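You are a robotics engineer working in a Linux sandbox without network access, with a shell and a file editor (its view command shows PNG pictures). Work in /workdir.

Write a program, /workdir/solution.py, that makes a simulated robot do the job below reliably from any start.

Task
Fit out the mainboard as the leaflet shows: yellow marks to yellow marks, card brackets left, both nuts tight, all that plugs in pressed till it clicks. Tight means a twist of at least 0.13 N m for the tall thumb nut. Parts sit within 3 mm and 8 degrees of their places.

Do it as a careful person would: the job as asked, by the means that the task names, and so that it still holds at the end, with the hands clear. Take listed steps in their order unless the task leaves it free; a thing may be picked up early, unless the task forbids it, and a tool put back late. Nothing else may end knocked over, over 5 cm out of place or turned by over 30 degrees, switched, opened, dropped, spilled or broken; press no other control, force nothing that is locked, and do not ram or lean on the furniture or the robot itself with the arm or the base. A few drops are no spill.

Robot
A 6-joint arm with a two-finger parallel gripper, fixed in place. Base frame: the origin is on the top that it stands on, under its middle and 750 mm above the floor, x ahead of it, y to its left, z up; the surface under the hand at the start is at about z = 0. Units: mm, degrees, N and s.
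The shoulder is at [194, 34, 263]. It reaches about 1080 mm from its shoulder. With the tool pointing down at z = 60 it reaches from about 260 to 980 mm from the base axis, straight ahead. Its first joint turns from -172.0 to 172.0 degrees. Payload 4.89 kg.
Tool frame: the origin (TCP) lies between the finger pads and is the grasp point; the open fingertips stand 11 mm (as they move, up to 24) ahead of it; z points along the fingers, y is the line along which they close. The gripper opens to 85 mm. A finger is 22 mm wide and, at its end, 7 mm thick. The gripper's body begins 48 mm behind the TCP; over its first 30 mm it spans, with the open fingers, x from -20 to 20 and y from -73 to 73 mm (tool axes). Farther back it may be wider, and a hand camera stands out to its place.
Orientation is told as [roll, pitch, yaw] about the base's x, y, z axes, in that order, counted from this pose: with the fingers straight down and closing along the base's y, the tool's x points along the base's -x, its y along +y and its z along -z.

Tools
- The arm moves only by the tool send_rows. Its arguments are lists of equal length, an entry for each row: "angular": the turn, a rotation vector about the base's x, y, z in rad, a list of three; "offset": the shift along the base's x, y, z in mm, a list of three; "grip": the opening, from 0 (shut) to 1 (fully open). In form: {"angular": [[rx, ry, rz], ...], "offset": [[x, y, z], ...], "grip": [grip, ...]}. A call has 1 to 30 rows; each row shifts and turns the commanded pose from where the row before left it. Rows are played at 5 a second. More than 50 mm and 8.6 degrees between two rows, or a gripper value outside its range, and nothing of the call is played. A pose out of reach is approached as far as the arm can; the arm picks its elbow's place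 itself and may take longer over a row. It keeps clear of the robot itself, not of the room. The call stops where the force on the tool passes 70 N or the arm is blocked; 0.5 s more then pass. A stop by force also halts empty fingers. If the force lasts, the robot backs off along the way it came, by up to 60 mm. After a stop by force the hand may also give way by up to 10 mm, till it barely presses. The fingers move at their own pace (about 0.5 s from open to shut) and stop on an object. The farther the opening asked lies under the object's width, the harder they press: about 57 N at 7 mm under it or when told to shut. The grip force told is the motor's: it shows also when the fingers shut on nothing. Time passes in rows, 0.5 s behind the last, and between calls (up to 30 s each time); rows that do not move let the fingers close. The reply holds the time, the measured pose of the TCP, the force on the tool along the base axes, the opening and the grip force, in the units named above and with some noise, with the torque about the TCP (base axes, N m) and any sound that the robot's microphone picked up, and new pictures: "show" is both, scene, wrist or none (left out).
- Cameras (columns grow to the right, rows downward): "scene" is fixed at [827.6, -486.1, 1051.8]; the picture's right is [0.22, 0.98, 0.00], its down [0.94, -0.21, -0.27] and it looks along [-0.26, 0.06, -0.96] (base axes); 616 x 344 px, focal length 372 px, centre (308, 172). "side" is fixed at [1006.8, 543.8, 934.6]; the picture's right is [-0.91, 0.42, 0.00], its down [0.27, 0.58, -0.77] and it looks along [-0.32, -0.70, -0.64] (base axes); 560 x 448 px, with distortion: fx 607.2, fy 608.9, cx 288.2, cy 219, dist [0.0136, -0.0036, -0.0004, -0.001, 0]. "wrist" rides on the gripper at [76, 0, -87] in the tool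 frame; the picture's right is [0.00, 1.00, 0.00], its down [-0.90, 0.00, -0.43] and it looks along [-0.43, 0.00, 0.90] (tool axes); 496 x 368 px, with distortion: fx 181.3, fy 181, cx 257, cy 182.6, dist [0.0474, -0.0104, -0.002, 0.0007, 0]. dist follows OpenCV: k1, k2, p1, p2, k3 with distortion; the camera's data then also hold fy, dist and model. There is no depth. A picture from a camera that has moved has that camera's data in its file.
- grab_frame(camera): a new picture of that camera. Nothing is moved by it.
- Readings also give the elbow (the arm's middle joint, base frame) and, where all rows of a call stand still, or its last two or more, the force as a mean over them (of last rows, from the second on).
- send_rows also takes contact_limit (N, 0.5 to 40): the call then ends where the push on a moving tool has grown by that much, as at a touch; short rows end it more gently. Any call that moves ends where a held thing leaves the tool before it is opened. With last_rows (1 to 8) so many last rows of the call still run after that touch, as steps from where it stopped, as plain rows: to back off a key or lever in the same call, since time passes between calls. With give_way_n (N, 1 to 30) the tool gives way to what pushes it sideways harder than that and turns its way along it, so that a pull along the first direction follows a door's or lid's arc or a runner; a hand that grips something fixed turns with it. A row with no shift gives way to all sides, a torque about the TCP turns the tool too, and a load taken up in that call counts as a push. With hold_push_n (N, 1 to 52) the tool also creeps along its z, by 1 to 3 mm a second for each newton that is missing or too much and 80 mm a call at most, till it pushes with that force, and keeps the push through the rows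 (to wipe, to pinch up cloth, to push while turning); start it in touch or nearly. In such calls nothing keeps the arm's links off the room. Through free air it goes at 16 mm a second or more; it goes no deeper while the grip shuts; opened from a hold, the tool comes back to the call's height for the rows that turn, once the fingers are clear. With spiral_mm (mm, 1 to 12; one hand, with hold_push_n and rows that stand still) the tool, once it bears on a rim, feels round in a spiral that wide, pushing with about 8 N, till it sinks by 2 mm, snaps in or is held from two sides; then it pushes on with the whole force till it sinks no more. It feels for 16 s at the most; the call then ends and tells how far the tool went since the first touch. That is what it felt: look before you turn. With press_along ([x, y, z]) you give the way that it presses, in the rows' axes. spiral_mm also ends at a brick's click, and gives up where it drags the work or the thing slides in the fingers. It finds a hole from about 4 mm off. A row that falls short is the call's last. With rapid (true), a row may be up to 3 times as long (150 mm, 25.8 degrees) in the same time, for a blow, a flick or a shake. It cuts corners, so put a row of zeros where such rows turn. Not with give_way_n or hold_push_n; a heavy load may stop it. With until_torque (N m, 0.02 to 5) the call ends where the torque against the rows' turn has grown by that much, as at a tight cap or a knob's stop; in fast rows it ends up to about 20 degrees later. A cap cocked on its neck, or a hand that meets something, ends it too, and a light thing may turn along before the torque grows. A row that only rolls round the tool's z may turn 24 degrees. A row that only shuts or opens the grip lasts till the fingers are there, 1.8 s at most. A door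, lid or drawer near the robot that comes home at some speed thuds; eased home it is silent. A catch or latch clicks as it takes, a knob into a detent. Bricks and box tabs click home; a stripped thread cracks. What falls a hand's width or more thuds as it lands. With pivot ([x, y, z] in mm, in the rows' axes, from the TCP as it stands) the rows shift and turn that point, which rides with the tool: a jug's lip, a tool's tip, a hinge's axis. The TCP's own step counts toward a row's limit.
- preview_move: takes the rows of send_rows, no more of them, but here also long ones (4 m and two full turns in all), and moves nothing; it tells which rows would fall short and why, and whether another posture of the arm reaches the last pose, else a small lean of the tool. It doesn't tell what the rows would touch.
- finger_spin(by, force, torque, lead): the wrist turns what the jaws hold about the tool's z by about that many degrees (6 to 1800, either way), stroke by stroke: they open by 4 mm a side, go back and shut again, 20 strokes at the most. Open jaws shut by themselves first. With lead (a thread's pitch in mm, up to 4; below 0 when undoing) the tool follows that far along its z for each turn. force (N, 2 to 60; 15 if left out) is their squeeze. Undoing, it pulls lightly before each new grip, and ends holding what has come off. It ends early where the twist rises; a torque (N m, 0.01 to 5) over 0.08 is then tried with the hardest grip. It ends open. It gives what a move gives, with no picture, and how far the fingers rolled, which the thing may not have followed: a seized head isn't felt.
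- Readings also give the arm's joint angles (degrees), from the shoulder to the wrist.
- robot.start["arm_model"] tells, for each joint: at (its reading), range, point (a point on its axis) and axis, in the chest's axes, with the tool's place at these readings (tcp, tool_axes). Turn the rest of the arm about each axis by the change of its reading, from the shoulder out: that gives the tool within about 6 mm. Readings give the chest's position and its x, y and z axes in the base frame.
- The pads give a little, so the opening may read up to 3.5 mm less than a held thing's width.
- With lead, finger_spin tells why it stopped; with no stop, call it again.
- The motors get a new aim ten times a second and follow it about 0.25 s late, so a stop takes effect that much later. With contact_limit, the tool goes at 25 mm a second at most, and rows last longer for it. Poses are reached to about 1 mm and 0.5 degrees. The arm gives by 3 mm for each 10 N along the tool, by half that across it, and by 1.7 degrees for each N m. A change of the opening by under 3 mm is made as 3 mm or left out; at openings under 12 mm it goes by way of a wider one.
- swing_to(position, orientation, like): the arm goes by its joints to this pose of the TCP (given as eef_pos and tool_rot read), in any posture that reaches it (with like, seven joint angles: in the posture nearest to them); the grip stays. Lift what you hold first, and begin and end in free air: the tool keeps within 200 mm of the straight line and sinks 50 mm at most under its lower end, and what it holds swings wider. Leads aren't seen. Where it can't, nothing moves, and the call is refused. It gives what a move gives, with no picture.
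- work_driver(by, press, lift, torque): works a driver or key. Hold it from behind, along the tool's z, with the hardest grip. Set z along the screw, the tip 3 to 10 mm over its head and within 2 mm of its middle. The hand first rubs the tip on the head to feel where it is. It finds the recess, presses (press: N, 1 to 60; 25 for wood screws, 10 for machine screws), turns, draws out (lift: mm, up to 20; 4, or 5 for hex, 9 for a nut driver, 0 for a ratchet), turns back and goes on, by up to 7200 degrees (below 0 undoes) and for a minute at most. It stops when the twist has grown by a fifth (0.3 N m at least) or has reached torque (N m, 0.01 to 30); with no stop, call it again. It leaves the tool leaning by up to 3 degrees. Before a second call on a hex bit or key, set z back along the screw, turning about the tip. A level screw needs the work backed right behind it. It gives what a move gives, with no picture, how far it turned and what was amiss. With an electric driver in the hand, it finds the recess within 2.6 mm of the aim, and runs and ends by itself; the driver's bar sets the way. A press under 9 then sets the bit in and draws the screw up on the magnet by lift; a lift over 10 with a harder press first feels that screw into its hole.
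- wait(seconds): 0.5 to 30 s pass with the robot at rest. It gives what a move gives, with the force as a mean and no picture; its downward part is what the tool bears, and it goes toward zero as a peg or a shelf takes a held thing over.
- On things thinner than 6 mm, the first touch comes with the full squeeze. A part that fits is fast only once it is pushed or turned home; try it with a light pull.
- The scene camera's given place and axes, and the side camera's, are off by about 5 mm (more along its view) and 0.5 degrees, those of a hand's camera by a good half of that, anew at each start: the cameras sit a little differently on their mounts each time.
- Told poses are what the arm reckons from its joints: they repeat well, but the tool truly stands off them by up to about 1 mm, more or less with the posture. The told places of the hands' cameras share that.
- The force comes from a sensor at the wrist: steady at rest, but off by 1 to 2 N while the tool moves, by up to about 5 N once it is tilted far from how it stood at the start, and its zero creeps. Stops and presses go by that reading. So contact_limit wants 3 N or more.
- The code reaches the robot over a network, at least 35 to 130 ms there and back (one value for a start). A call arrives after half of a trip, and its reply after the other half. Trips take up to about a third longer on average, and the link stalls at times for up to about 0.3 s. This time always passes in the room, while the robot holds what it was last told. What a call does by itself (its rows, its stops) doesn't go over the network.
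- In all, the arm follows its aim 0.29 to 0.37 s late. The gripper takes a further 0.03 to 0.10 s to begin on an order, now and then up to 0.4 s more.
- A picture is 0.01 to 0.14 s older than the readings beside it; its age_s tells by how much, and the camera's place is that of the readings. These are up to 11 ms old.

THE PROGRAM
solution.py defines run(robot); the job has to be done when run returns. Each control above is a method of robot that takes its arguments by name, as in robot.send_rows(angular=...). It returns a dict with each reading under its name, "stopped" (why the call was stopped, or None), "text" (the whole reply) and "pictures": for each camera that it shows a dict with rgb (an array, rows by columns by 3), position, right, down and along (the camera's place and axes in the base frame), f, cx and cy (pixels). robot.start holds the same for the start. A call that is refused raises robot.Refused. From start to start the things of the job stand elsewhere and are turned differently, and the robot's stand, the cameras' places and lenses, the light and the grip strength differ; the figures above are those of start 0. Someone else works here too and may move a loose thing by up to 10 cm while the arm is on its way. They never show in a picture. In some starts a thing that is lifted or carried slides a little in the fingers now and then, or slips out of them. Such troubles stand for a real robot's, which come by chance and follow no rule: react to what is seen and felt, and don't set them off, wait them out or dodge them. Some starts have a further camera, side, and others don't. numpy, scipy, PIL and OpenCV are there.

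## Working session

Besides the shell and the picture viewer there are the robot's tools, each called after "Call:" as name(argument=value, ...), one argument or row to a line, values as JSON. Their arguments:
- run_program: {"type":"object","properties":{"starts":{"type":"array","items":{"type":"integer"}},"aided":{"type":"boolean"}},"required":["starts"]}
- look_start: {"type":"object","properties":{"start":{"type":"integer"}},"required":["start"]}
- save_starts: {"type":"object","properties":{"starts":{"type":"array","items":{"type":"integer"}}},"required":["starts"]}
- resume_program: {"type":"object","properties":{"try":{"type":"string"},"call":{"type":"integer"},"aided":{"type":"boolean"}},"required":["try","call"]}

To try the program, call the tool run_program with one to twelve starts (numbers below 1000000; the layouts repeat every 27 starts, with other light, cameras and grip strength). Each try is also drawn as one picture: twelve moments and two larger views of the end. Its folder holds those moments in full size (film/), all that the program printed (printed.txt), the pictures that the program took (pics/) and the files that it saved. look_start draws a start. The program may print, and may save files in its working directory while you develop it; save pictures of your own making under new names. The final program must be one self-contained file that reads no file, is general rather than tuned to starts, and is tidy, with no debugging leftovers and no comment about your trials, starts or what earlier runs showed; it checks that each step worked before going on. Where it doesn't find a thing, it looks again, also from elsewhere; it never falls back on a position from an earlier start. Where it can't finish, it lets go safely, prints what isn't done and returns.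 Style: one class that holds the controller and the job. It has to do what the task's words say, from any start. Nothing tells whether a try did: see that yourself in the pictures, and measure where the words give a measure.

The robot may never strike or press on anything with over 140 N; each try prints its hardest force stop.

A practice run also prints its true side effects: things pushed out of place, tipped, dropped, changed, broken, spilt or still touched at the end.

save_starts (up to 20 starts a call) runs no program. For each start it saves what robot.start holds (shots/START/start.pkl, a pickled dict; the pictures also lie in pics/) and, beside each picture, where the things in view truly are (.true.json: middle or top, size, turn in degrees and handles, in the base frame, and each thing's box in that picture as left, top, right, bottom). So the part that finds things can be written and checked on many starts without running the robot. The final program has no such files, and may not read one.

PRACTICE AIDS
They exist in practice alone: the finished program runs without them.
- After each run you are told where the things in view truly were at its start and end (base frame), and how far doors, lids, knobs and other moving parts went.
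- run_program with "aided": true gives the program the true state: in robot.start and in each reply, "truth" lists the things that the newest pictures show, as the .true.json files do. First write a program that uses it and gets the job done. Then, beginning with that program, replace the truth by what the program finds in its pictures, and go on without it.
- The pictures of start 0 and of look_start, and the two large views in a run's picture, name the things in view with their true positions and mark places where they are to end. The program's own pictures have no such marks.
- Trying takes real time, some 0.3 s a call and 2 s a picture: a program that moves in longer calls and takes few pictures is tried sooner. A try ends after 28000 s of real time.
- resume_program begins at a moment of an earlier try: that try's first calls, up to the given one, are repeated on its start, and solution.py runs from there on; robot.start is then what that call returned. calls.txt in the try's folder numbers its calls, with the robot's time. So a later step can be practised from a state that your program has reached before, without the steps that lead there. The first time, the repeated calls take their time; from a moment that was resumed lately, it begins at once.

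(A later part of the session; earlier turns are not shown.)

```bash
cd /workdir; cat src/c_finding.py src/d_grips.py
```

```text
# ---------------------------------------------------------------- finding things

# Each tint's hue and how far it may stray (degrees), and its ranges of saturation and brightness.
TINTS = {
    "mat": (203, 14, (0.15, 0.48), (0.33, 2)),
    "wood": (34, 10, (0.20, 0.56), (0.40, 2)),
    "pink": (352, 24, (0.08, 0.42), (0.36, 2)),
    "blue": (220, 16, (0.42, 2), (0.20, 2)),
    "yellow": (50, 13, (0.20, 2), (0.50, 2)),
    "green": (138, 30, (0.16, 2), (0.15, 2)),
    "red": (3, 12, (0.42, 2), (0.25, 2)),
    "orange": (26, 14, (0.44, 2), (0.35, 2)),
    "copper": (36, 24, (0.15, 2), (0.08, 2)),
    "teal": (178, 16, (0.22, 2), (0.15, 2)),
    "white": (0, 360, (-1, 0.14), (0.52, 2)),
    "dark": (0, 360, (-1, 0.45), (-1, 0.46)),
}
COLOURS = {"mat": (143, 183, 205), "pink": (243, 206, 210), "green": (125, 175, 145),
           "wood": (207, 172, 120), "white": (225, 225, 220), "yellow": (240, 215, 120), None: (140, 142, 142)}
DIRECTIONS = 8
MAP_PITCH = 2.5
TALL = 24.0
SURE = 0.45
LOOSE = [2, 2, 2, 12, 12, 12]


def within(values, low, high, softness):
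    return np.clip(np.minimum(values - low, high - values) / softness + 0.5, 0, 1)


def tint_map(view, tint):
    """How well each pixel has a tint. What is none of the backgrounds counts as metal."""
    if tint not in view.cache:
        if tint == "metal":
            found = 1 - np.max([tint_map(view, name) for name in ("mat", "wood", "pink", "green")], 0)
        else:
            smooth = cv2.GaussianBlur(view.image, (0, 0), 0.6) / 255
            hue, saturation, brightness = cv2.split(cv2.cvtColor(smooth, cv2.COLOR_RGB2HSV))
            middle, stray, saturations, brightnesses = TINTS[tint]
            found = (within(wrap(hue - middle), -stray, stray, 8)
                     * within(saturation, *saturations, 0.07)
                     * within(brightness, *brightnesses, 0.14))
        view.cache[tint] = found.astype(np.float32)
    return view.cache[tint]


def edge_maps(view):
    """For each direction, how much more than is usual nearby an edge faces that way at a pixel."""
    if "edges" not in view.cache:
        smooth = cv2.GaussianBlur(view.image, (0, 0), 0.7)
        dx, dy = (cv2.Sobel(smooth, cv2.CV_32F, k, 1 - k) / 8 for k in (1, 0))
        xx, xy, yy = (dx * dx).sum(-1), (dx * dy).sum(-1), (dy * dy).sum(-1)
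        power = xx + yy + 1e-6
        crest = power / (power + 30) * power / ndimage.maximum_filter(power, 3)
        maps = []
        for angle in np.arange(DIRECTIONS) * np.pi / DIRECTIONS:
            cos, sin = float(np.cos(angle)), float(np.sin(angle))
            facing = crest * ((xx * cos * cos + 2 * xy * cos * sin + yy * sin * sin) / power) ** 3
            maps.append(cv2.GaussianBlur(facing, (0, 0), 0.6) - 0.6 * cv2.blur(facing, (13, 13)))
        view.cache["edges"] = np.vstack(maps)
    return view.cache["edges"]


def match(view, model, middle, reach, pitch):
    """The likeliest flat pose of a large model within reach of a point, by its colours alone."""
    def chroma(image):
        return np.float32(image / (image.sum(-1, keepdims=True) + 30))

    def square(half):
        steps = np.arange(-int(half / pitch), int(half / pitch) + 1) * pitch
        return np.stack(np.meshgrid(steps, steps, [0.0]), -1)[:, :, 0]

    grid = square(model.radius) + model.middle
    drawing, covered = np.zeros(grid.shape), np.zeros(grid.shape[:2], bool)
    for solid in sorted(model.solids, key=lambda solid: solid.middle[2] + solid.half[2]):
        grid[..., 2] = solid.middle[2]
        inside = distance([solid], grid) < 0
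        drawing[inside], covered[inside] = COLOURS[solid.tint], True
    drawing = (chroma(drawing) - chroma(drawing)[covered].mean(0)) * covered[..., None]
    pixels = project(view, ground := square(reach + model.radius) + middle)
    picture = chroma(sample(cv2.GaussianBlur(view.image, (0, 0), 1), pixels))
    picture[~framed(view, pixels)] = np.median(chroma(view.image), (0, 1))
    best, half = Record(score=-1.0), len(grid) // 2
    for yaw in np.arange(0, 360, 3.0):
        spin = cv2.getRotationMatrix2D((half, half), -yaw, 1)
        turned, mask = (cv2.warpAffine(np.float32(layer), spin, grid.shape[:2])
                        for layer in (drawing, covered))
        scores = cv2.matchTemplate(picture - picture.mean((0, 1)), turned, cv2.TM_CCOEFF_NORMED,
                                   mask=np.uint8(mask > 0.5))
        scores[~(np.abs(scores) < 1)] = 0
        row, column = np.unravel_index(scores.argmax(), scores.shape)
        if scores[row, column] > best.score:
            pose = place(*ground[row + half, column + half], yaw) @ shift(*-model.middle[:2])
            best = Record(pose=pose, score=float(scores[row, column]))
    return best


def calibrate(views, board):
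    """The board's pose and the hand camera's offset from its told place, from views all round.

    The board is taken to lie level, at the height given.
    """
    def moved(values):
        return nudged(board, np.r_[values[:2], 0, 0, 0, values[2]]), nudged(np.eye(4), values[3:])

    def misses(values):
        pose, mount = moved(values)
        return np.concatenate(
            [np.linalg.solve(fit.spread, difference(
                fit.pose @ centring, view.pose @ inverse(view.told @ mount) @ pose @ centring))
             for view, fit in zip(views, fits)] + [values[3:] / (4, 4, 4, 0.3, 0.3, 0.3)])

    centring, values = shift(*BOARD.middle), np.zeros(9)
    for reach in ((10, 7, 5, 3), (5, 3), (3, 2), (1.5,)):
        pose, mount = moved(values)
        for view in views:
            view.pose = view.told @ mount
        fits = [fit_edges([view], BOARD, pose, [5, 5, 3, 1, 1, 2], reach) for view in views]
        values = optimize.least_squares(misses, values).x
    pose, mount = moved(values)
    for view in views:
        view.pose = view.told @ mount
    return Record(pose=pose, mount=mount, score=min(fit.score for fit in fits))


def paint(view, model, pose, others=()):
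    """Points spread over the model as it shows, each one's solid, and -1 for those just around."""
    corners = project(view, carry(pose, model.corners))
    size = view.image.shape[1::-1]
    low, high = np.clip(corners.min(0), 0, size), np.clip(corners.max(0), 0, size)
    if corners.min() < -5000:
        low, high = np.zeros(2), np.array(size)
    pitch = max(np.sqrt(np.prod(high - low + 2) / (8 * model.radius + 60)), 1.0)
    margin = 3 * pitch
    grid = np.stack(np.meshgrid(*(np.arange(a - margin, b + margin, pitch)
                                  for a, b in zip(low, high))), -1)
    back = inverse(pose)
    eye, rays = carry(back, view.pose[:3, 3]), sight(view, grid) @ pose[:3, :3]
    depth, owner = np.full(len(rays), np.inf), np.full(len(rays), -2)
    for number, solid in enumerate(model.solids):
        starts = np.broadcast_to(eye - solid.middle, rays.shape)
        enter, leave = crossing(solid.round, solid.half, starts, rays)
        if solid.bore is not None:
            free_from, free_to = crossing(solid.round, np.r_[solid.bore, 1e4], starts, rays)
            enter = np.where((free_from < enter) & (enter < free_to), free_to, enter)
        hit = (enter < leave) & (enter < depth)
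        depth[hit], owner[hit] = enter[hit], number
    inside = (owner >= 0).reshape(grid.shape[:2])
    gap = ndimage.distance_transform_edt(~inside).ravel()
    around = (gap * pitch > 1.2) & (gap < 2.9)
    depth[around], owner[around] = length(eye - model.middle), -1
    points = carry(pose, eye + rays[owner > -2] * depth[owner > -2, None])
    seen = in_sight(view, points, others)
    return points[seen], owner[owner > -2][seen]


def lattice(across, step, heights=(0,)):
    """Level shifts of up to a distance, at some heights."""
    steps = np.arange(-int(across / step), int(across / step) + 1) * step
    grid = np.stack(np.meshgrid(steps, steps, heights), -1).reshape(-1, 3)
    return grid[length(grid[:, :2]) <= across + 1e-6]


def likeness(views, model, pose, shifts=np.zeros((1, 3)), others=()):
    """How well the pictures' edges and their colours bear out the model, for each shift of it."""
    def shifted(view, points):
        moves = pixel_rates(view, points).reshape(-1, 3) @ shifts.T
        pixels = project(view, points)[:, None] + moves.reshape(-1, 2, len(shifts)).swapaxes(1, 2)
        return np.clip(pixels, 0, np.subtract(view.image.shape[1::-1], 1))

    edge_sum, edge_share = np.zeros(len(shifts)), 10.0
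    tints = {solid.tint for solid in model.solids} - {None}
    inside, around = {tint: [] for tint in tints}, {tint: [] for tint in tints}
    for view in views:
        edges = visible_edges(view, model, pose, others)
        if len(edges) < 4:
            continue
        points, _, normals, shares = drawn(view, edges[::len(edges) // 400 + 1], pose)
        layers = np.round(np.arctan2(normals[:, 1], normals[:, 0]) / np.pi * DIRECTIONS) % DIRECTIONS
        pixels = shifted(view, points)
        pixels[..., 1] += layers[:, None] * len(view.image)
        edge_sum += shares @ sample(edge_maps(view), pixels)
        edge_share += shares.sum()
        points, owners = paint(view, model, pose, others)
        pixels = shifted(view, points)
        for tint in tints:
            numbers = [n for n, solid in enumerate(model.solids) if solid.tint == tint]
            inside[tint].append(sample(tint_map(view, tint), pixels[np.isin(owners, numbers)]))
            around[tint].append(sample(tint_map(view, tint), pixels[owners == -1]))
    colour_sum, colour_share = np.zeros(len(shifts)), 2.0
    for tint in tints:
        if inside[tint]:
            on, off = np.vstack(inside[tint]), np.vstack(around[tint])
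            share = np.sqrt(len(on))
            colour_sum += share * (on.sum(0) / max(len(on), 1) - 0.7 * off.sum(0) / max(len(off), 1))
            colour_share += share
    return edge_sum / edge_share, colour_sum / colour_share


def search(views, model, poses, shifts, doubt, others=(), keep=4):
    """The best fit among the poses, each tried with all the shifts and the best few refined."""
    others = in_the_way(views, others, carry(poses[0], model.middle), model.radius)
    found = []
    for pose in poses:
        edges, colours = likeness(views, model, pose, shifts, others)
        scores = edges + colours / 2
        found.append((scores.max(), shift(*shifts[scores.argmax()]) @ pose))
    fits = []
    for _, pose in sorted(found, key=lambda entry: -entry[0])[:keep]:
        fit = fit_edges(views, model, pose, doubt, (3, 2, 1.5), others)
        fit.edges, fit.colours = np.ravel(likeness(views, model, fit.pose, others=others))
        fit.merit = min((fit.score + fit.edges + fit.colours / 2) / 2, 0.15 + 1.2 * fit.colours)
        fit.rank = fit.merit + 0.08 * np.log(fit.seen + 1)
        fits.append(fit)
    return max(fits, key=lambda fit: fit.rank)


def fit_in_hand(view, model, pose, pivot, slack, others=()):
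    """Where a held part is: as it was gripped, unless the picture shows that it slid or swung.

    It slides downward between the pads and swings about the pivot; slack tells how far it may also
    have crept in other directions. All that shows in the edges that run across the picture.
    """
    view, axes = Record(**vars(view) | dict(stress=0.85)), view.tool[:3, :3]
    closing = axes[:, 1]
    down = unit(closing * closing[2] - UP)
    drops, drifts = (grid.ravel() for grid in np.meshgrid(
        np.arange(-4, 14.1, 0.5), np.arange(-6, 7) * slack / 2))
    shifts = np.outer(drops, down) + np.outer(drifts, np.cross(closing, down))
    costs = 0.003 * drops + 0.01 * (np.maximum(-drops, 0) + np.abs(drifts)) / slack
    trials = []
    for angle in range(-18, 19, 2):
        swung = nudged(pose, np.r_[0, 0, 0, angle * closing], pivot)
        scores = likeness([view], model, swung, shifts, others)[0] - costs
        cost = costs[scores.argmax()] + 0.003 * abs(angle) / slack
        trials.append((scores.max() + costs[scores.argmax()] - cost, 2.2 * cost + 0.1,
                       shift(*shifts[scores.argmax()]) @ swung))
    doubt = np.kron(np.eye(2), axes) * [slack, 0.3, slack, 0.3, 2 * slack, 0.5]
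    fits = []
    for _, cost, start in [(0, 0, pose)] + sorted(trials, key=lambda trial: -trial[0])[:3]:
        fit = fit_edges([view], model, start, doubt, (2, 1.5), others)
        fit.rank = fit.score + likeness([view], model, fit.pose, others=others)[0][0] - cost
        fits.append(fit)
    return max(fits, key=lambda fit: fit.rank)


def resting_poses(kind, spot, leaning=False):
    """Turns in which a part may lie or lean, each with its lowest point level with a spot."""
    model = kind.model
    period = 360 / kind.ways if kind.ways else 1
    step = np.clip(320 / model.radius, 5, 22.5)
    rolls = [roll for roll in np.arange(0, period, 90)
             if model.half[int(roll % 180 / 90)] < 3 * model.half[:2].min()]
    sides, slants = (90, 68, 112), (20, 44, 136, 160)
    if model.half[2] < 0.6 * model.half[:2].min():
        sides, slants = (), sides + slants
    turns = [turn("z", yaw) @ turn("y", pitch) @ turn("z", roll) for yaw in np.arange(0, 360, step)
             for pitch in (slants if leaning else sides) if pitch <= 90 or not kind.flips
             for roll in rolls]
    if not leaning:
        turns += [turn("z", yaw) @ turn("y", pitch) for pitch in (0, 180)[:2 - kind.flips]
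                  for yaw in np.arange(0, period, step)]
    turns = [rotation @ shift(*-model.middle) for rotation in turns]
    return [shift(*spot - UP * carry(pose, model.corners)[:, 2].min()) @ pose for pose in turns]


def upright(kind, pose):
    """Of the poses that look alike for a part that has no right way up, the one with z upward."""
    if kind.flips and pose[2, 2] < 0:
        return pose @ shift(z=2 * kind.model.middle[2]) @ turn("x", 180)
    return pose


def plus_side_up(views, pose):
    """The pose of the coin cell, turned over if need be so that its z axis leaves the marked face."""
    over = pose @ shift(z=2 * CELL.model.middle[2]) @ turn("x", 180)
    if pose[2, 2] < 0:
        pose, over = over, pose
    marks = []
    for view in views:
        middle, around = (sample(view.image, project(view, carry(pose, points))).mean(-1) for points in (
            lattice(1.5, 0.5, [3.2]), outline(True, (0, 0), (5.5,), 3.2)[:, :3]))
        marks.append(1 - middle.min() / np.median(around))
    return pose if max(marks) > 0.06 else over


def keep_roll(part, pose, always=False):
    """A new pose for a round part, without the turn about its own axis that a fit may add."""
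    if part.kind.ways and not always:
        return pose
    return pose @ turn("z", -heading((inverse(part.pose) @ pose)[:3, 0]))


def is_at(kind, pose, goal, way, angle):
    """Whether a part is within a distance and an angle of a pose, or of one that looks alike."""
    miss = inverse(goal) @ upright(kind, pose)
    twist = wrap(heading(miss[:3, 0]), 360 / kind.ways) if kind.ways and not kind.play else 0
    return (length(carry(miss, kind.model.middle) - kind.model.middle) < way
            and max(lean(miss), abs(twist)) < angle)


def nearest(views, point, count):
    """Those of the views that show a point best."""
    showing = [view for view in views if in_sight(view, point[None])[0]]
    ranked = sorted(showing, key=lambda view: length(view.pose[:3, 3] - point))
    return [view for view in ranked[:count] if unit(view.pose[:3, 3] - point)[2] > 0.6]


def oddness(colours, surface):
    """How little each colour looks like those on a surface near it, shadows allowed for."""
    total = colours.sum(-1, keepdims=True) + 30
    looks = np.float32(np.concatenate([colours / total / 0.035, np.log(total) / 0.6], -1))
    usual = overall = np.median(looks[surface], 0)
    for _ in range(2):
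        plain = np.float32(surface & (length(looks - usual) < 1.2))
        usual = ((cv2.GaussianBlur(looks * plain[..., None], (0, 0), 8) + 0.02 * overall)
                 / (cv2.GaussianBlur(plain, (0, 0), 8)[..., None] + 0.02))
    return np.clip(2 * length(looks - usual) - 1, 0, 1)


def odd_map(views, mat, board, others):
    """A grid over table, mat, holders and board, and how far the views show unknown things there.

    The views are laid over each other at two heights: for flat things and for tall ones.
    """
    steps = np.arange(-560, 560, MAP_PITCH), np.arange(-252, 180, MAP_PITCH)
    grid = np.stack(np.meshgrid(*steps, [HOLDER_LEVEL + 0.1]), -1)[:, :, 0]
    on_holder = distance(SLABS.solids, grid) < 0.5
    on_board = np.abs(carry(inverse(board) @ mat, grid)[..., :2]).max(-1) < BOARD.solids[1].half[0]
    grid[on_board, 2] = CARD_LEVEL + 3
    points = carry(mat, grid)
    tallies = np.zeros((2, *on_board.shape, 2), np.float32)
    for view in views:
        eye = carry(inverse(mat), view.pose[:3, 3])
        rays = unit(grid - eye)
        ground = grid - rays * grid[..., 2:] / rays[..., 2:]
        beyond = (np.abs(ground - MAT.middle) - MAT.half)[..., :2]
        seen = (rays[..., 2] < -0.76) & ((beyond[..., 1] < -1) | (ground[..., 1] > 0))
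        seen[seen] = in_sight(view, points[seen], others)
        if not seen.any():
            continue
        window = ndimage.find_objects(seen.astype(int))[0]
        seen, off_mat = seen[window], beyond[window].max(-1) > 0
        colours, odd = sample(view.image, project(view, points[window])), np.ones(seen.shape)
        bare = ~on_holder[window] & ~on_board[window]
        for surface in (on_holder[window], on_board[window], bare & off_mat, bare & ~off_mat):
            if (surface & seen).sum() > 60:
                near = ndimage.binary_dilation(surface, iterations=2)
                odd[near] = np.minimum(odd, oddness(colours, surface & seen))[near]
            else:
                seen &= ~surface
        weight = ndimage.binary_erosion(seen) * rays[window][..., 2] ** 8
        tally = np.zeros_like(tallies[0])
        tally[window] = np.stack([weight * ndimage.grey_opening(odd * seen, 3), weight], -1)
        under = tuple((eye - grid[0, 0])[:2] / MAP_PITCH)
        raising = cv2.getRotationMatrix2D(under, 0, 1 - TALL / (eye[2] - HOLDER_LEVEL))
        tallies += tally, cv2.warpAffine(tally, raising, on_board.shape[::-1])
    points[..., 2] = np.where(on_board, board[2, 3], mat[2, 3])
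    odd = (tallies[..., 0] / (tallies[..., 1] + 0.03)).max(0)
    return Record(points=points, odd=odd * np.where(on_holder, 0.7, 1), on_board=odd * on_board)


def odd_spots(found, bare_board, size):
    """The places on such a map that may hold a thing of a size, the likeliest first."""
    odd = np.maximum(found.odd - 1.3 * ndimage.maximum_filter(bare_board, 3), 0)
    strength = ndimage.gaussian_filter(odd, max(0.3 * size, 3.5) / MAP_PITCH)
    peaks = (strength == ndimage.maximum_filter(strength, 7)) & (strength > 0.12)
    return found.points[peaks][np.argsort(-strength[peaks])]


# ---------------------------------------------------------------- grips

FINGER_GAP = 4.0
LEAST_GAP = 2.0
HOVER = 35.0
STEEPEST = 56.0
TOPPLE = 15.0


def finger_corners(width):
    return np.array([(11 * side, 0, fingertip(width)) for side in PAIR])


def pad_contact(model, grip, width):
    """Where the less covered pad lies on the part, as points in the tool's axes, four to a mm2."""
    x, z = np.meshgrid(np.arange(-10.75, 11, 0.5), fingertip(width) - np.arange(0.25, 24, 0.5))
    pads = [np.stack([x, np.full(x.shape, side * (width / 2 - 0.6)), z], -1) for side in PAIR]
    return min((pad[distance(model.solids, carry(grip, pad)) < 0] for pad in pads), key=len)


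def spins(kind):
    """The turns about its own axis in which a part fits."""
    return [turn("z", yaw) for yaw in np.arange(0, 360, 360 / (kind.ways or 12))]


def pinch_frames(kind, up):
    """Frames on a part whose y axis the fingers may close along, each with the width there."""
    for axis, width, *middle in kind.pinches:
        base = {"x": turn("z", 90), "y": np.eye(4), "z": turn("x", 90), None: turn("z", heading(up))}
        for yaw in range(0, 360, 180 if axis else 15):
            frame = shift(*middle) @ base[axis] @ turn("z", yaw)
            if abs(frame[:3, 1] @ up) < (0.75 if axis else 0.3):
                yield frame, width


def tops(kind, frame, up, purpose):
    """The part's axes that may point up once it has been moved with a pinch.

    To mount or to stand it, that is its own z axis. To lay it, it is turned about the closing line
    onto a side; a thin part is then left leaning, to fall the right way up. To merely move it, it is
    put down on the face that is lowest already.
    """
    faces = [side * frame[:3, axis] for side in PAIR for axis in (0, 2)]
    if purpose == "move":
        return [max(faces, key=lambda face: face @ up)]
    if purpose == "lay":
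        leaning = np.tan(np.radians(TOPPLE)) * (kind.model.half[2] < 2.5)
        return [unit(face + leaning * UP) for face in faces if abs(face[2]) < 0.5 and face @ up < 0.8]
    return [UP]


def pinches(kind, up, purpose):
    """Tool poses, in a part's axes, that suit both how it lies and how it is to be put down.

    Each comes with the part's axis that will then point up. The fingers lean about their closing
    line, and their corners keep off the ground at both ends of the move.
    """
    corners, mounting = kind.model.corners, purpose == "mount"
    most = 1 if mounting and kind is NUT else 28 if mounting and not kind.bladed else STEEPEST
    for frame, width in pinch_frames(kind, up):
        aside = length((frame[:3, 3] - kind.model.middle)[:2]) if kind.bladed else 0
        for top in tops(kind, frame, up, purpose):
            floor = (corners @ top).min() + (1 if purpose == "stand" and not kind.flips else -3)
            for tilt in range(-180, 180, 3):
                pose = frame @ aimed(0, tilt) @ shift(z=12 - fingertip(width))
                first, last = np.degrees(np.arccos(np.clip(-pose[:3, 2] @ np.c_[up, top], -1, 1)))
                if first > STEEPEST or last > most:
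                    continue
                for axis, level in ((top, kind.reach if mounting else floor),
                                    (up, (corners @ up).min() + min(1, kind.reach))):
                    low = (carry(pose, finger_corners(width)) @ axis).min()
                    pose = backed_off(pose, axis, max(level - low, 0))
                cost = (first / 40) ** 2 + (last / 40) ** 2 + last / 6 * mounting + aside / 20
                yield Record(pose=pose, width=width, top=top, merit=-cost)


def backed_off(tool, axis, height):
    """A tool pose raised along an axis, with no shift along its closing line."""
    way = unit(axis - (axis @ tool[:3, 1]) * tool[:3, 1])
    return shift(*way * height / (way @ axis)) @ tool
```

```bash
cd /workdir; cat src/e_motion.py src/f_seeing.py
```

```text
# ---------------------------------------------------------------- the controller and the job

COMPLIANCE = 0.3
THREAD_PITCH = 0.8
NUT_TORQUE = 0.2
LEVEL_WITHIN = 0.8
ATTEMPTS = 12


class Setback(Exception):
    """A step did not go as planned."""


class MainboardJob:
    """Drives the arm, keeps track of what lies where, and works through the leaflet."""

    def __init__(self, robot):
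        self.robot = robot
        self.base = np.add(robot.start["chest position"], robot.start["arm_model"]["point"][0])
        self.opening = FULL_OPENING
        self.mount = np.eye(4)
        self.gain = np.ones(3)
        self.mat = shift(z=MAT_THICKNESS)
        self.board = Record(model=BOARD, pose=None)
        self.bare_board = None
        self.fixtures = []
        self.parts = []
        self.held = None
        self.clicked = False
        self.note(robot.start)
        self.aim, self.tare = self.tool, self.force

    # ------------------------------------------------------------ moving

    def note(self, reading):
        self.tool = shift(*reading["eef_pos"]) @ turn("xyz", reading["tool_rot"]) @ aimed(0)
        self.width = reading["grip_width"]
        self.force = np.array(reading["wrist_force"])
        self.clicked |= any(sound in str(reading.get("heard")) for sound in ("snap", "click"))
        return reading

    def follow(self, poses, rest=0, show="none", **options):
        """Sends the tool through the poses, a row for each, and ends at the first stop.

        The arm misses each aim by a little. Its aim is reckoned from the rows sent and drawn only
        slowly toward the readings, so that one miss is not added to the next.
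        """
        poses = [self.aim] + list(poses)
        steps = [difference(a, b) for a, b in zip(poses, poses[1:])] + [np.zeros(6)] * rest
        for first in range(0, len(steps), 30):
            rows = np.array(steps[first:first + 30])
            reading = self.note(self.robot.send_rows(
                angular=np.radians(rows[:, 3:]).tolist(), offset=rows[:, :3].tolist(),
                grip=[self.opening / FULL_OPENING] * len(rows),
                show=show if first + 30 >= len(steps) else "none", **options))
            if reading["stopped"]:
                break
        miss = difference(poses[-1], self.tool)
        astray = reading["stopped"] or length(miss[:3]) > 1.3 or length(miss[3:]) > 1
        self.aim = self.tool if astray else nudged(poses[-1], 0.3 * miss)
        return reading

    def line(self, start, end, pace=45.0, behind=0.0):
        """Poses on the way from start to end, turning the way round that the last joint allows.

        What goes in a straight line is the point that far behind the TCP.
        """
        first, last = posture(self.base, start), posture(self.base, end)
        spin = np.r_[np.zeros(5), (last.swing - last.roll) - (first.swing - first.roll)]
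        start, end = start @ shift(z=-behind), end @ shift(z=-behind)
        rest = difference(start, nudged(end, -spin))
        for count in counting(int(max(length(rest[:3]) / pace, abs(spin[5]) / 8.2)) + 1):
            poses = [nudged(nudged(start, rest * k / count), spin * k / count) @ shift(z=behind)
                     for k in range(count + 1)]
            rows = np.array([difference(a, b) for a, b in zip(poses, poses[1:])])
            if length(rows[:, :3]).max() <= pace and length(rows[:, 3:]).max() <= 8.2:
                return poses[1:]

    def glide(self, goal, pace=45.0, **options):
        return self.follow(self.line(self.aim, goal, pace), **options)

    def move(self, poses, **options):
        """Follows poses on which nothing should stop the arm."""
        reading = self.follow(poses, **options)
        if reading["stopped"]:
            raise Setback(reading["stopped"])
        return reading

    def set_opening(self, opening):
        self.opening = float(np.clip(opening, 0, FULL_OPENING))
        self.follow([], rest=2)

    def lower(self, way, force):
        """Goes straight down by feel, and tells whether something was met on the way."""
        return bool(self.glide(shift(z=-way) @ self.aim, 2.0, contact_limit=force)["stopped"])

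    def push(self, force, rows=5, **options):
        """Presses straight down with a force, and then eases off."""
        self.follow([], rest=rows, hold_push_n=float(np.clip(force + self.tare[2], 1, 52)),
                    press_along=[0, 0, -1], **options)
        if (load := self.force[2] - self.tare[2]) > 3:
            self.aim = shift(z=-COMPLIANCE * load) @ self.tool
            self.glide(self.tool)

    def gaps(self, points, skip=None, reach=30.0):
        """The distance from each point to the table or to the nearest thing on it."""
        least = points[:, 2] - (self.mat[2, 3] - MAT_THICKNESS)
        for thing in self.fixtures + self.parts:
            if thing is not skip and thing is not self.held and thing.pose is not None:
                local = carry(inverse(thing.pose), points)
                model = thing.model
                near = (np.abs(local - model.middle) < model.half + reach).all(1)
                if near.any():
                    least[near] = np.minimum(least[near], distance(model.solids, local[near]))
        return least

    def room_for(self, tool, opening, skip=None, spare=13, reach=18.0):
        """The clearance of hand and arm with the tool at a pose, if the arm can get there."""
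        arm = posture(self.base, tool)
        if arm.spare < spare:
            return -np.inf
        return min(self.gaps(carry(tool, hand(round(opening)).skin), skip, reach).min(),
                   self.gaps(arm.spine, reach=50 + reach).min() - 50)

    def is_open(self, path):
        """Whether the hand, with what it holds, passes along the poses well clear of everything."""
        for tool in path:
            if self.room_for(tool, self.opening, spare=4) < 12:
                return False
            if self.held:
                load = carry(tool @ self.held.in_hand, self.held.model.skin)
                if self.gaps(load, reach=13).min() < 12:
                    return False
        return True

    def travel(self, goal, show="none"):
        """Goes up, over and down to a pose in free air, no higher than it has to."""
        start, pace = self.aim, 30 if self.held else 45
        if self.is_open(self.line(start, goal, 15, HAND_LENGTH)):
            return self.move(self.line(start, goal, pace, HAND_LENGTH), rest=1, show=show)
        for height in max(start[2, 3], goal[2, 3]) + np.r_[0, 15, 30, 50, 80, 120, 170, 230, 300]:
            first, last = self.lifted(start, height), self.lifted(goal, height)
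            if self.is_open([first] + self.line(first, last, 15, HAND_LENGTH)):
                return self.move(self.line(start, first, pace) + [first]
                                 + self.line(first, last, pace, HAND_LENGTH) + [last]
                                 + self.line(last, goal, pace), rest=1, show=show)
        raise Setback("no free way there")

    def lifted(self, tool, height):
        """The pose raised to a height, and drawn in as far as the arm needs for that."""
        raised = shift(z=height - tool[2, 3]) @ tool
        inward = unit((self.base - tool[:3, 3]) * (1, 1, 0))
        for way in range(0, 200, 10):
            if posture(self.base, shift(*inward * way) @ raised).spare > 8:
                return shift(*inward * way) @ raised
        return raised

    def way_out(self, tool, opening):
        """Where the open fingers go to get clear from a pose: upward, or else back along the tool."""
        ways = [[backed_off(tool, axis, way) for way in np.linspace(HOVER / 4, HOVER, 4)]
                for axis in (UP, -tool[:3, 2])]
        rooms = [min(self.room_for(pose, opening, spare=4) for pose in way) for way in ways]
        return ways[int(rooms[0] < min(rooms[1], 2.5))][-1]

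    # ------------------------------------------------------------ looking

    def look_from(self, tool):
        """A picture from the hand camera, with the tool at rest at a pose."""
        view = make_view(self.travel(tool, show="wrist")["pictures"]["wrist"], self.gain)
        view.told, view.tool = view.pose, self.tool
        view.pose = view.told @ self.mount
        view.blockers = [Record(model=hand(round(self.width)), pose=self.tool)]
        return view

    def look_at(self, point, height, slant=0.0, yaw=None, sideways=0.0):
        """Looks at a point from a height above it, slanting that far off the vertical."""
        yaw = heading(-self.tool[:3, 0]) if yaw is None else yaw
        slants = {tilt: np.clip(slant, tilt - 8, tilt + 34) for tilt in (0, 12, -12, 24, -24, 36)}
        choices = [(abs(swing) / 60 + abs(tilt) / 10 + rise / 25 + abs(slants[tilt] - slant) / 4,
                    swing, tilt, rise)
                   for swing in range(-180, 180, 30) for tilt in slants for rise in (0, 25, 50, 100)]
        for _, swing, tilt, rise in sorted(choices):
            tool, aside = aimed(yaw + swing, tilt), np.tan(np.radians(slants[tilt]))
            eye = point + (height + rise) * carry(turn("z", yaw + swing), (-aside, sideways, 1))
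            tool[:3, 3] = eye - carry(tool, CAMERA_SPOT)
            if self.room_for(tool, self.opening) > 14:
                return self.look_from(tool)
        raise Setback("no place to look from")

    def others(self, part=None):
        """Everything but the part that may stand in the way of a look."""
        return [thing for thing in self.fixtures + self.parts
                if thing is not part and thing.pose is not None and thing.model is not LEAFLET_SPACE]

    def furnish(self, mat):
        self.mat = mat
        self.fixtures = ([Record(model=LEAFLET_SPACE, pose=mat @ LEAFLET_FOOT), self.board]
                         + [Record(model=model, pose=mat) for model in [MAT] + HOLDERS])

    def set_board(self, pose):
        self.board.pose = pose
        for part in self.parts:
            if part.seat is not None:
                part.pose = pose @ part.seat

    def find_mat(self):
        """Finds the mat roughly with the fixed camera, or else by looking all round."""
        self.glide(self.lifted(self.tool, 380))
        view = make_view(self.robot.start["pictures"]["scene"])
        for bearing in (0, -45, 45, 90, None):
            found = match(view, BENCH, UP * MAT_THICKNESS, 950, 12)
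            if found.score > 0.55:
                return self.furnish(found.pose)
            if bearing is not None:
                view = self.look_from(turn("z", bearing) @ shift(560, 0, 480) @ aimed(180, -25))
        raise Setback("the mat was not found")

    def find_board(self):
        """Finds the holders and the board from high up, and takes the mat's blue as a colour gauge."""
        for x, y in ((0, -40), (150, -120), (-150, 0)):
            view = self.look_at(carry(self.mat, (x, y, 0)), 450, 10, heading(-self.mat[:3, 1]))
            gain = COLOURS["mat"] / np.median(sample(view.image, project(view, carry(
                self.mat, [(x, y, 0) for x in (-430, -180, 180, 420) for y in range(-200, 140, 20)]))), 0)
            self.gain, view.image = self.gain * gain, np.float32(view.image * gain)
            turns = [turn("z", yaw) for yaw in (0, -1.5, 1.5)]
            doubt = [4, 4, 0.01, 0.01, 0.01, 1]
            slabs = search([view], SLABS, [self.mat @ t for t in turns], lattice(40, 3), doubt)
            rough = match(view, BOARD, carry(slabs.pose, UP * CARD_LEVEL), 160, 4).pose
            turns += [turn("z", yaw) @ t for yaw in (90, 180, 270) for t in turns]
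            board = search([view], BOARD, [rough @ t for t in turns], lattice(14, 2), doubt)
            if min(slabs.merit, board.merit) > 0.3:
                self.set_board(board.pose)
                return self.furnish(slabs.pose)
        raise Setback("the board was not found")

    def feel_level(self):
        """Touches a bare spot of the board to learn how high everything lies."""
        spot = carry(self.board.pose, (0, -80, fingertip(0)))
        self.opening = 0.0
        self.travel(shift(*spot + 14 * UP) @ aimed(heading(-self.tool[:3, 0])))
        if not self.lower(22, 4):
            raise Setback("the board was not felt")
        error = shift(z=self.tool[2, 3] - spot[2])
        self.glide(shift(z=40) @ self.aim)
        self.board.pose = error @ self.board.pose
        self.furnish(error @ self.mat)

    def survey(self):
        """Pictures of the whole mat, from a height that clears all that may be on it."""
        self.opening = FULL_OPENING
        return [self.look_at(carry(self.mat, (x, y, 0)), 250, 0, heading(-self.mat[:3, 1]))
                for number, x in enumerate((470, 290, 110, -120, -330))
                for y in (125, -65, -255)[::1 if number % 2 else -1]]

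    def get_bearings(self):
        self.find_mat()
        self.find_board()
        self.feel_level()
        self.opening = FULL_OPENING
        middle = self.board.pose[:3, 3]
        around = [self.look_at(middle, 165, 12, heading(self.mat[:3, 0]) - yaw)
                  for yaw in (0, 90, 180, 270)]
        views = self.survey()
        found = calibrate(around + nearest(views, middle, 4), self.board.pose)
        if found.score < 0.4:
            raise Setback("the hand camera could not be calibrated")
        self.mount, self.board.pose = found.mount, found.pose
        for view in around + views:
            view.pose = view.told @ self.mount
        self.furnish(fit_edges(views, SLABS, self.mat, [4, 4, 0.01, 0.01, 0.01, 1], (5, 3, 2)).pose)
        self.bare_board = odd_map(views, self.mat, self.board.pose, self.others()).on_board
        self.parts = [Record(kind=kind, model=kind.model, pose=self.mat @ home if kind.homes else None,
                             seat=None, last_seen=None, confirmed=False)
                      for kind in LEAFLET_ORDER for home in kind.homes or kind.seats]
        self.take_stock(views)

    def take_stock(self, views):
        """Checks that the loose parts lie where expected, and looks for those that don't."""
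        loose = [part for part in self.parts if part.seat is None]
        for part in loose:
            if part.pose is not None and (near := nearest(views, centre(part), 3)):
                fit = search(near, part.model, [part.pose], lattice(6, 1.5), [2, 2, 1, 2, 2, 3],
                             self.others(part))
                part.pose = keep_roll(part, fit.pose) if fit.merit > SURE else None
        for kind in sorted(LEAFLET_ORDER, key=lambda kind: -kind.model.radius):
            if lost := [part for part in loose if part.kind is kind and part.pose is None]:
                self.look_for(lost, views)

    def find_again(self, part):
        """Looks for a part that has gone astray: around where it was last seen, and then all over."""
        self.opening = FULL_OPENING
        if part.last_seen is not None:
            ground = carry(part.last_seen, part.model.middle) * (1, 1, 0) + UP * self.mat[2, 3]
            views = [self.look_at(ground, 215, slant, sideways=sideways)
                     for slant, sideways in ((-8, 0.3), (22, 0.3), (22, -0.3), (-8, -0.3))]
            self.look_for([part], views)
        if part.pose is None:
            self.take_stock(self.survey())
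        if part.pose is None:
            raise Setback("it was not found")

    def look_for(self, lost, views):
        """Searches the views for parts of one kind, till all are found.

        First come the kind's own places, then the spots that show something unknown.
        """
        kind, others = lost[0].kind, self.others()
        reach = min(4 + 0.4 * kind.model.radius, 24)
        spots = odd_spots(odd_map(views, self.mat, self.board.pose, others), self.bare_board,
                          kind.model.radius)
        spots = [spot for spot in spots if nearest(views, spot, 1)]

        def trials(leaning):
            for spot in [] if leaning else self.vacant(self.places(kind)):
                yield spot[:3, 3], [spot @ spin for spin in spins(kind)[:kind.ways or 1]], lattice(5, 1)
            for spot in spots[:4 if leaning else 14]:
                levels = self.levels(spot, reach + kind.model.radius / 2)
                yield spot, resting_poses(kind, spot, leaning), lattice(reach, 2, levels)

        for leaning in (False, True):
            fits = []
            for spot, poses, shifts in trials(leaning):
                near = nearest(views, spot + UP * kind.model.half[2], 3)
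                if near and sum(fit.merit > SURE + 0.15 for fit in fits) < len(lost):
                    fit = search(near, kind.model, poses, shifts, LOOSE, others, 6)
                    if fit.merit > SURE - 0.1 and self.rests(kind, fit.pose):
                        fits.append(fit)
            for fit in sorted(fits, key=lambda fit: -fit.merit)[:len(lost) + 2]:
                if lost and self.rests(kind, fit.pose) and self.inspect(lost[-1], fit.pose):
                    lost.pop()

    def places(self, kind):
        """Where parts of a kind are kept or belong."""
        return [self.mat @ home for home in kind.homes] + [self.board.pose @ seat for seat in kind.seats]

    def vacant(self, places):
        """Those of the places where no part is."""
        taken = [part.pose[:3, 3] for part in self.parts if part.pose is not None]
        return [spot for spot in places if all(length(spot[:3, 3] - other) > 2.5 for other in taken)]

    def levels(self, spot, reach):
        """The heights over a spot at which there is something for a part to lie on."""
        heights = np.arange(-8, 80, 1.0)
        columns = spot + lattice(reach, reach / 8)[:, None] + heights[:, None] * UP
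        solid = self.gaps(columns.reshape(-1, 3), reach=1).reshape(-1, len(heights)) < 0.5
        tops = np.where(solid, heights, heights[0]).max(1)
        found = []
        while len(tops) and len(found) < 4:
            values, counts = np.unique(tops, return_counts=True)
            found.append(values[counts.argmax()])
            tops = tops[np.abs(tops - found[-1]) > 3.5]
        return found

    def rests(self, kind, pose, skip=None):
        """Whether a part would neither hover nor stick in anything."""
        if any(self.overlaps(kind.model, pose, part) for part in self.parts if part is not skip):
            return False
        if lean(pose) < 12 and any(length(pose[:2, 3] - spot[:2, 3]) < 4 for spot in self.places(kind)):
            return True
        points = carry(pose, kind.model.skin)
        return self.gaps(points + 3.5 * UP, skip).min() > -1.8 and self.gaps(points, skip).min() < 3.5

    def overlaps(self, model, pose, part):
        return (part.pose is not None and part is not self.held
                and length(centre(part) - carry(pose, model.middle)) < model.radius + part.model.radius
                and parting(model, part.model, inverse(pose) @ part.pose) < -3.6)

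    def inspect(self, part, pose, known=False):
        """Looks closely at where a part seems to lie, and tells whether it does.

        known: it was put there, so that its turn about its own axis is no question.
        """
        part.pose, kind, model = pose, part.kind, part.model
        middle = centre(part)
        self.opening = FULL_OPENING
        views = [self.look_at(middle, 135 + model.radius / 2, slant, sideways=sideways)
                 for slant, sideways in ((0, 0.45), (28, 0), (0, -0.45))]
        others = self.others(part)
        rolls = np.arange(0, 360 / max(kind.ways, 1), 15 if kind.play else 90)
        poses = [pose @ turn("z", roll) for roll in (rolls if kind.ways and not known else [0])]
        fit = search(views, model, poses, lattice(4, 1, (-2, 0, 2)), LOOSE, others, len(poses))
        if known and kind.play:
            fit.pose = keep_roll(part, fit.pose, True)
        foot = middle * (1, 1, 0) + UP * carry(pose, model.corners)[:, 2].min()
        for leaning in (False, True):
            if fit.merit < SURE + 0.1 or not known and not leaning and lean(fit.pose) > 135:
                afresh = search(views, model, resting_poses(kind, foot, leaning),
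                                lattice(10, 1.5, (-3, 0, 3)), LOOSE, others, 6)
                fit = max(fit, afresh, key=lambda fit: fit.rank - 0.03 * (fit is afresh))
        if fit.merit < SURE or not self.rests(kind, fit.pose, part):
            part.pose = None
            return False
        part.pose = plus_side_up(views, fit.pose) if kind is CELL else upright(kind, fit.pose)
        if kind.play and lean(part.pose) < 15:
            self.look_under(part, views)
        return True

    def look_under(self, part, views):
        """Finds from low down how the plug under a standing round part is turned."""
        first = heading(-self.tool[:3, 0])
        low = [self.look_at(part.pose[:3, 3], 58, 66, first + yaw) for yaw in (-60, 0, 60)]
        poses = [part.pose @ turn("z", roll) for roll in range(0, 180, 12)]
        part.pose = search(views + low, part.model, poses, lattice(0, 1), [1, 1, 1, 2, 2, 8],
                           self.others(part), len(poses)).pose

    def board_in(self, view):
        """Where the board lies as one picture shows it, which cancels that picture's own error."""
        parts = [part for part in self.parts if part.pose is not None]
        fit = fit_edges([view], BOARD, self.board.pose, [1.5, 1.5, 0.3, 0.1, 0.1, 0.4], (4, 2, 1.5), parts)
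        if fit.score < 0.4:
            self.find_board()
            raise Setback("the board has been moved")
        self.set_board(place(*fit.pose[:2, 3], self.board.pose[2, 3], heading(fit.pose[:3, 0])))
        return fit.pose

    def look_in_hand(self, tool, slack):
        """Measures, from a pose, how the held part sits in the fingers, and returns the view."""
        part, view = self.held, self.look_from(tool)
        part.pose = self.tool @ part.in_hand
        fit = fit_in_hand(view, part.model, part.pose, carry(self.tool, part.pivot), slack,
                          self.others(part))
        part.pose = keep_roll(part, fit.pose, bool(part.kind.play))
        part.in_hand = inverse(self.tool) @ part.pose
        return view

    def sits(self, part, seat):
        """Looks whether a part is in the seat that it was put in."""
        self.opening = FULL_OPENING
        view = self.look_at(centre(part), 130 + part.model.radius / 2, 15)
        goal = self.board_in(view) @ seat
        fit = search([view], part.model, [goal], lattice(3, 0.75), [1.5, 1.5, 0.5, 2, 2, 3],
                     self.others(part))
        if fit.score > 0.45 and is_at(part.kind, fit.pose, goal, 1.2, 3):
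            return True
        return self.inspect(part, goal, known=True) and is_at(part.kind, part.pose, goal, 2, 5)
```

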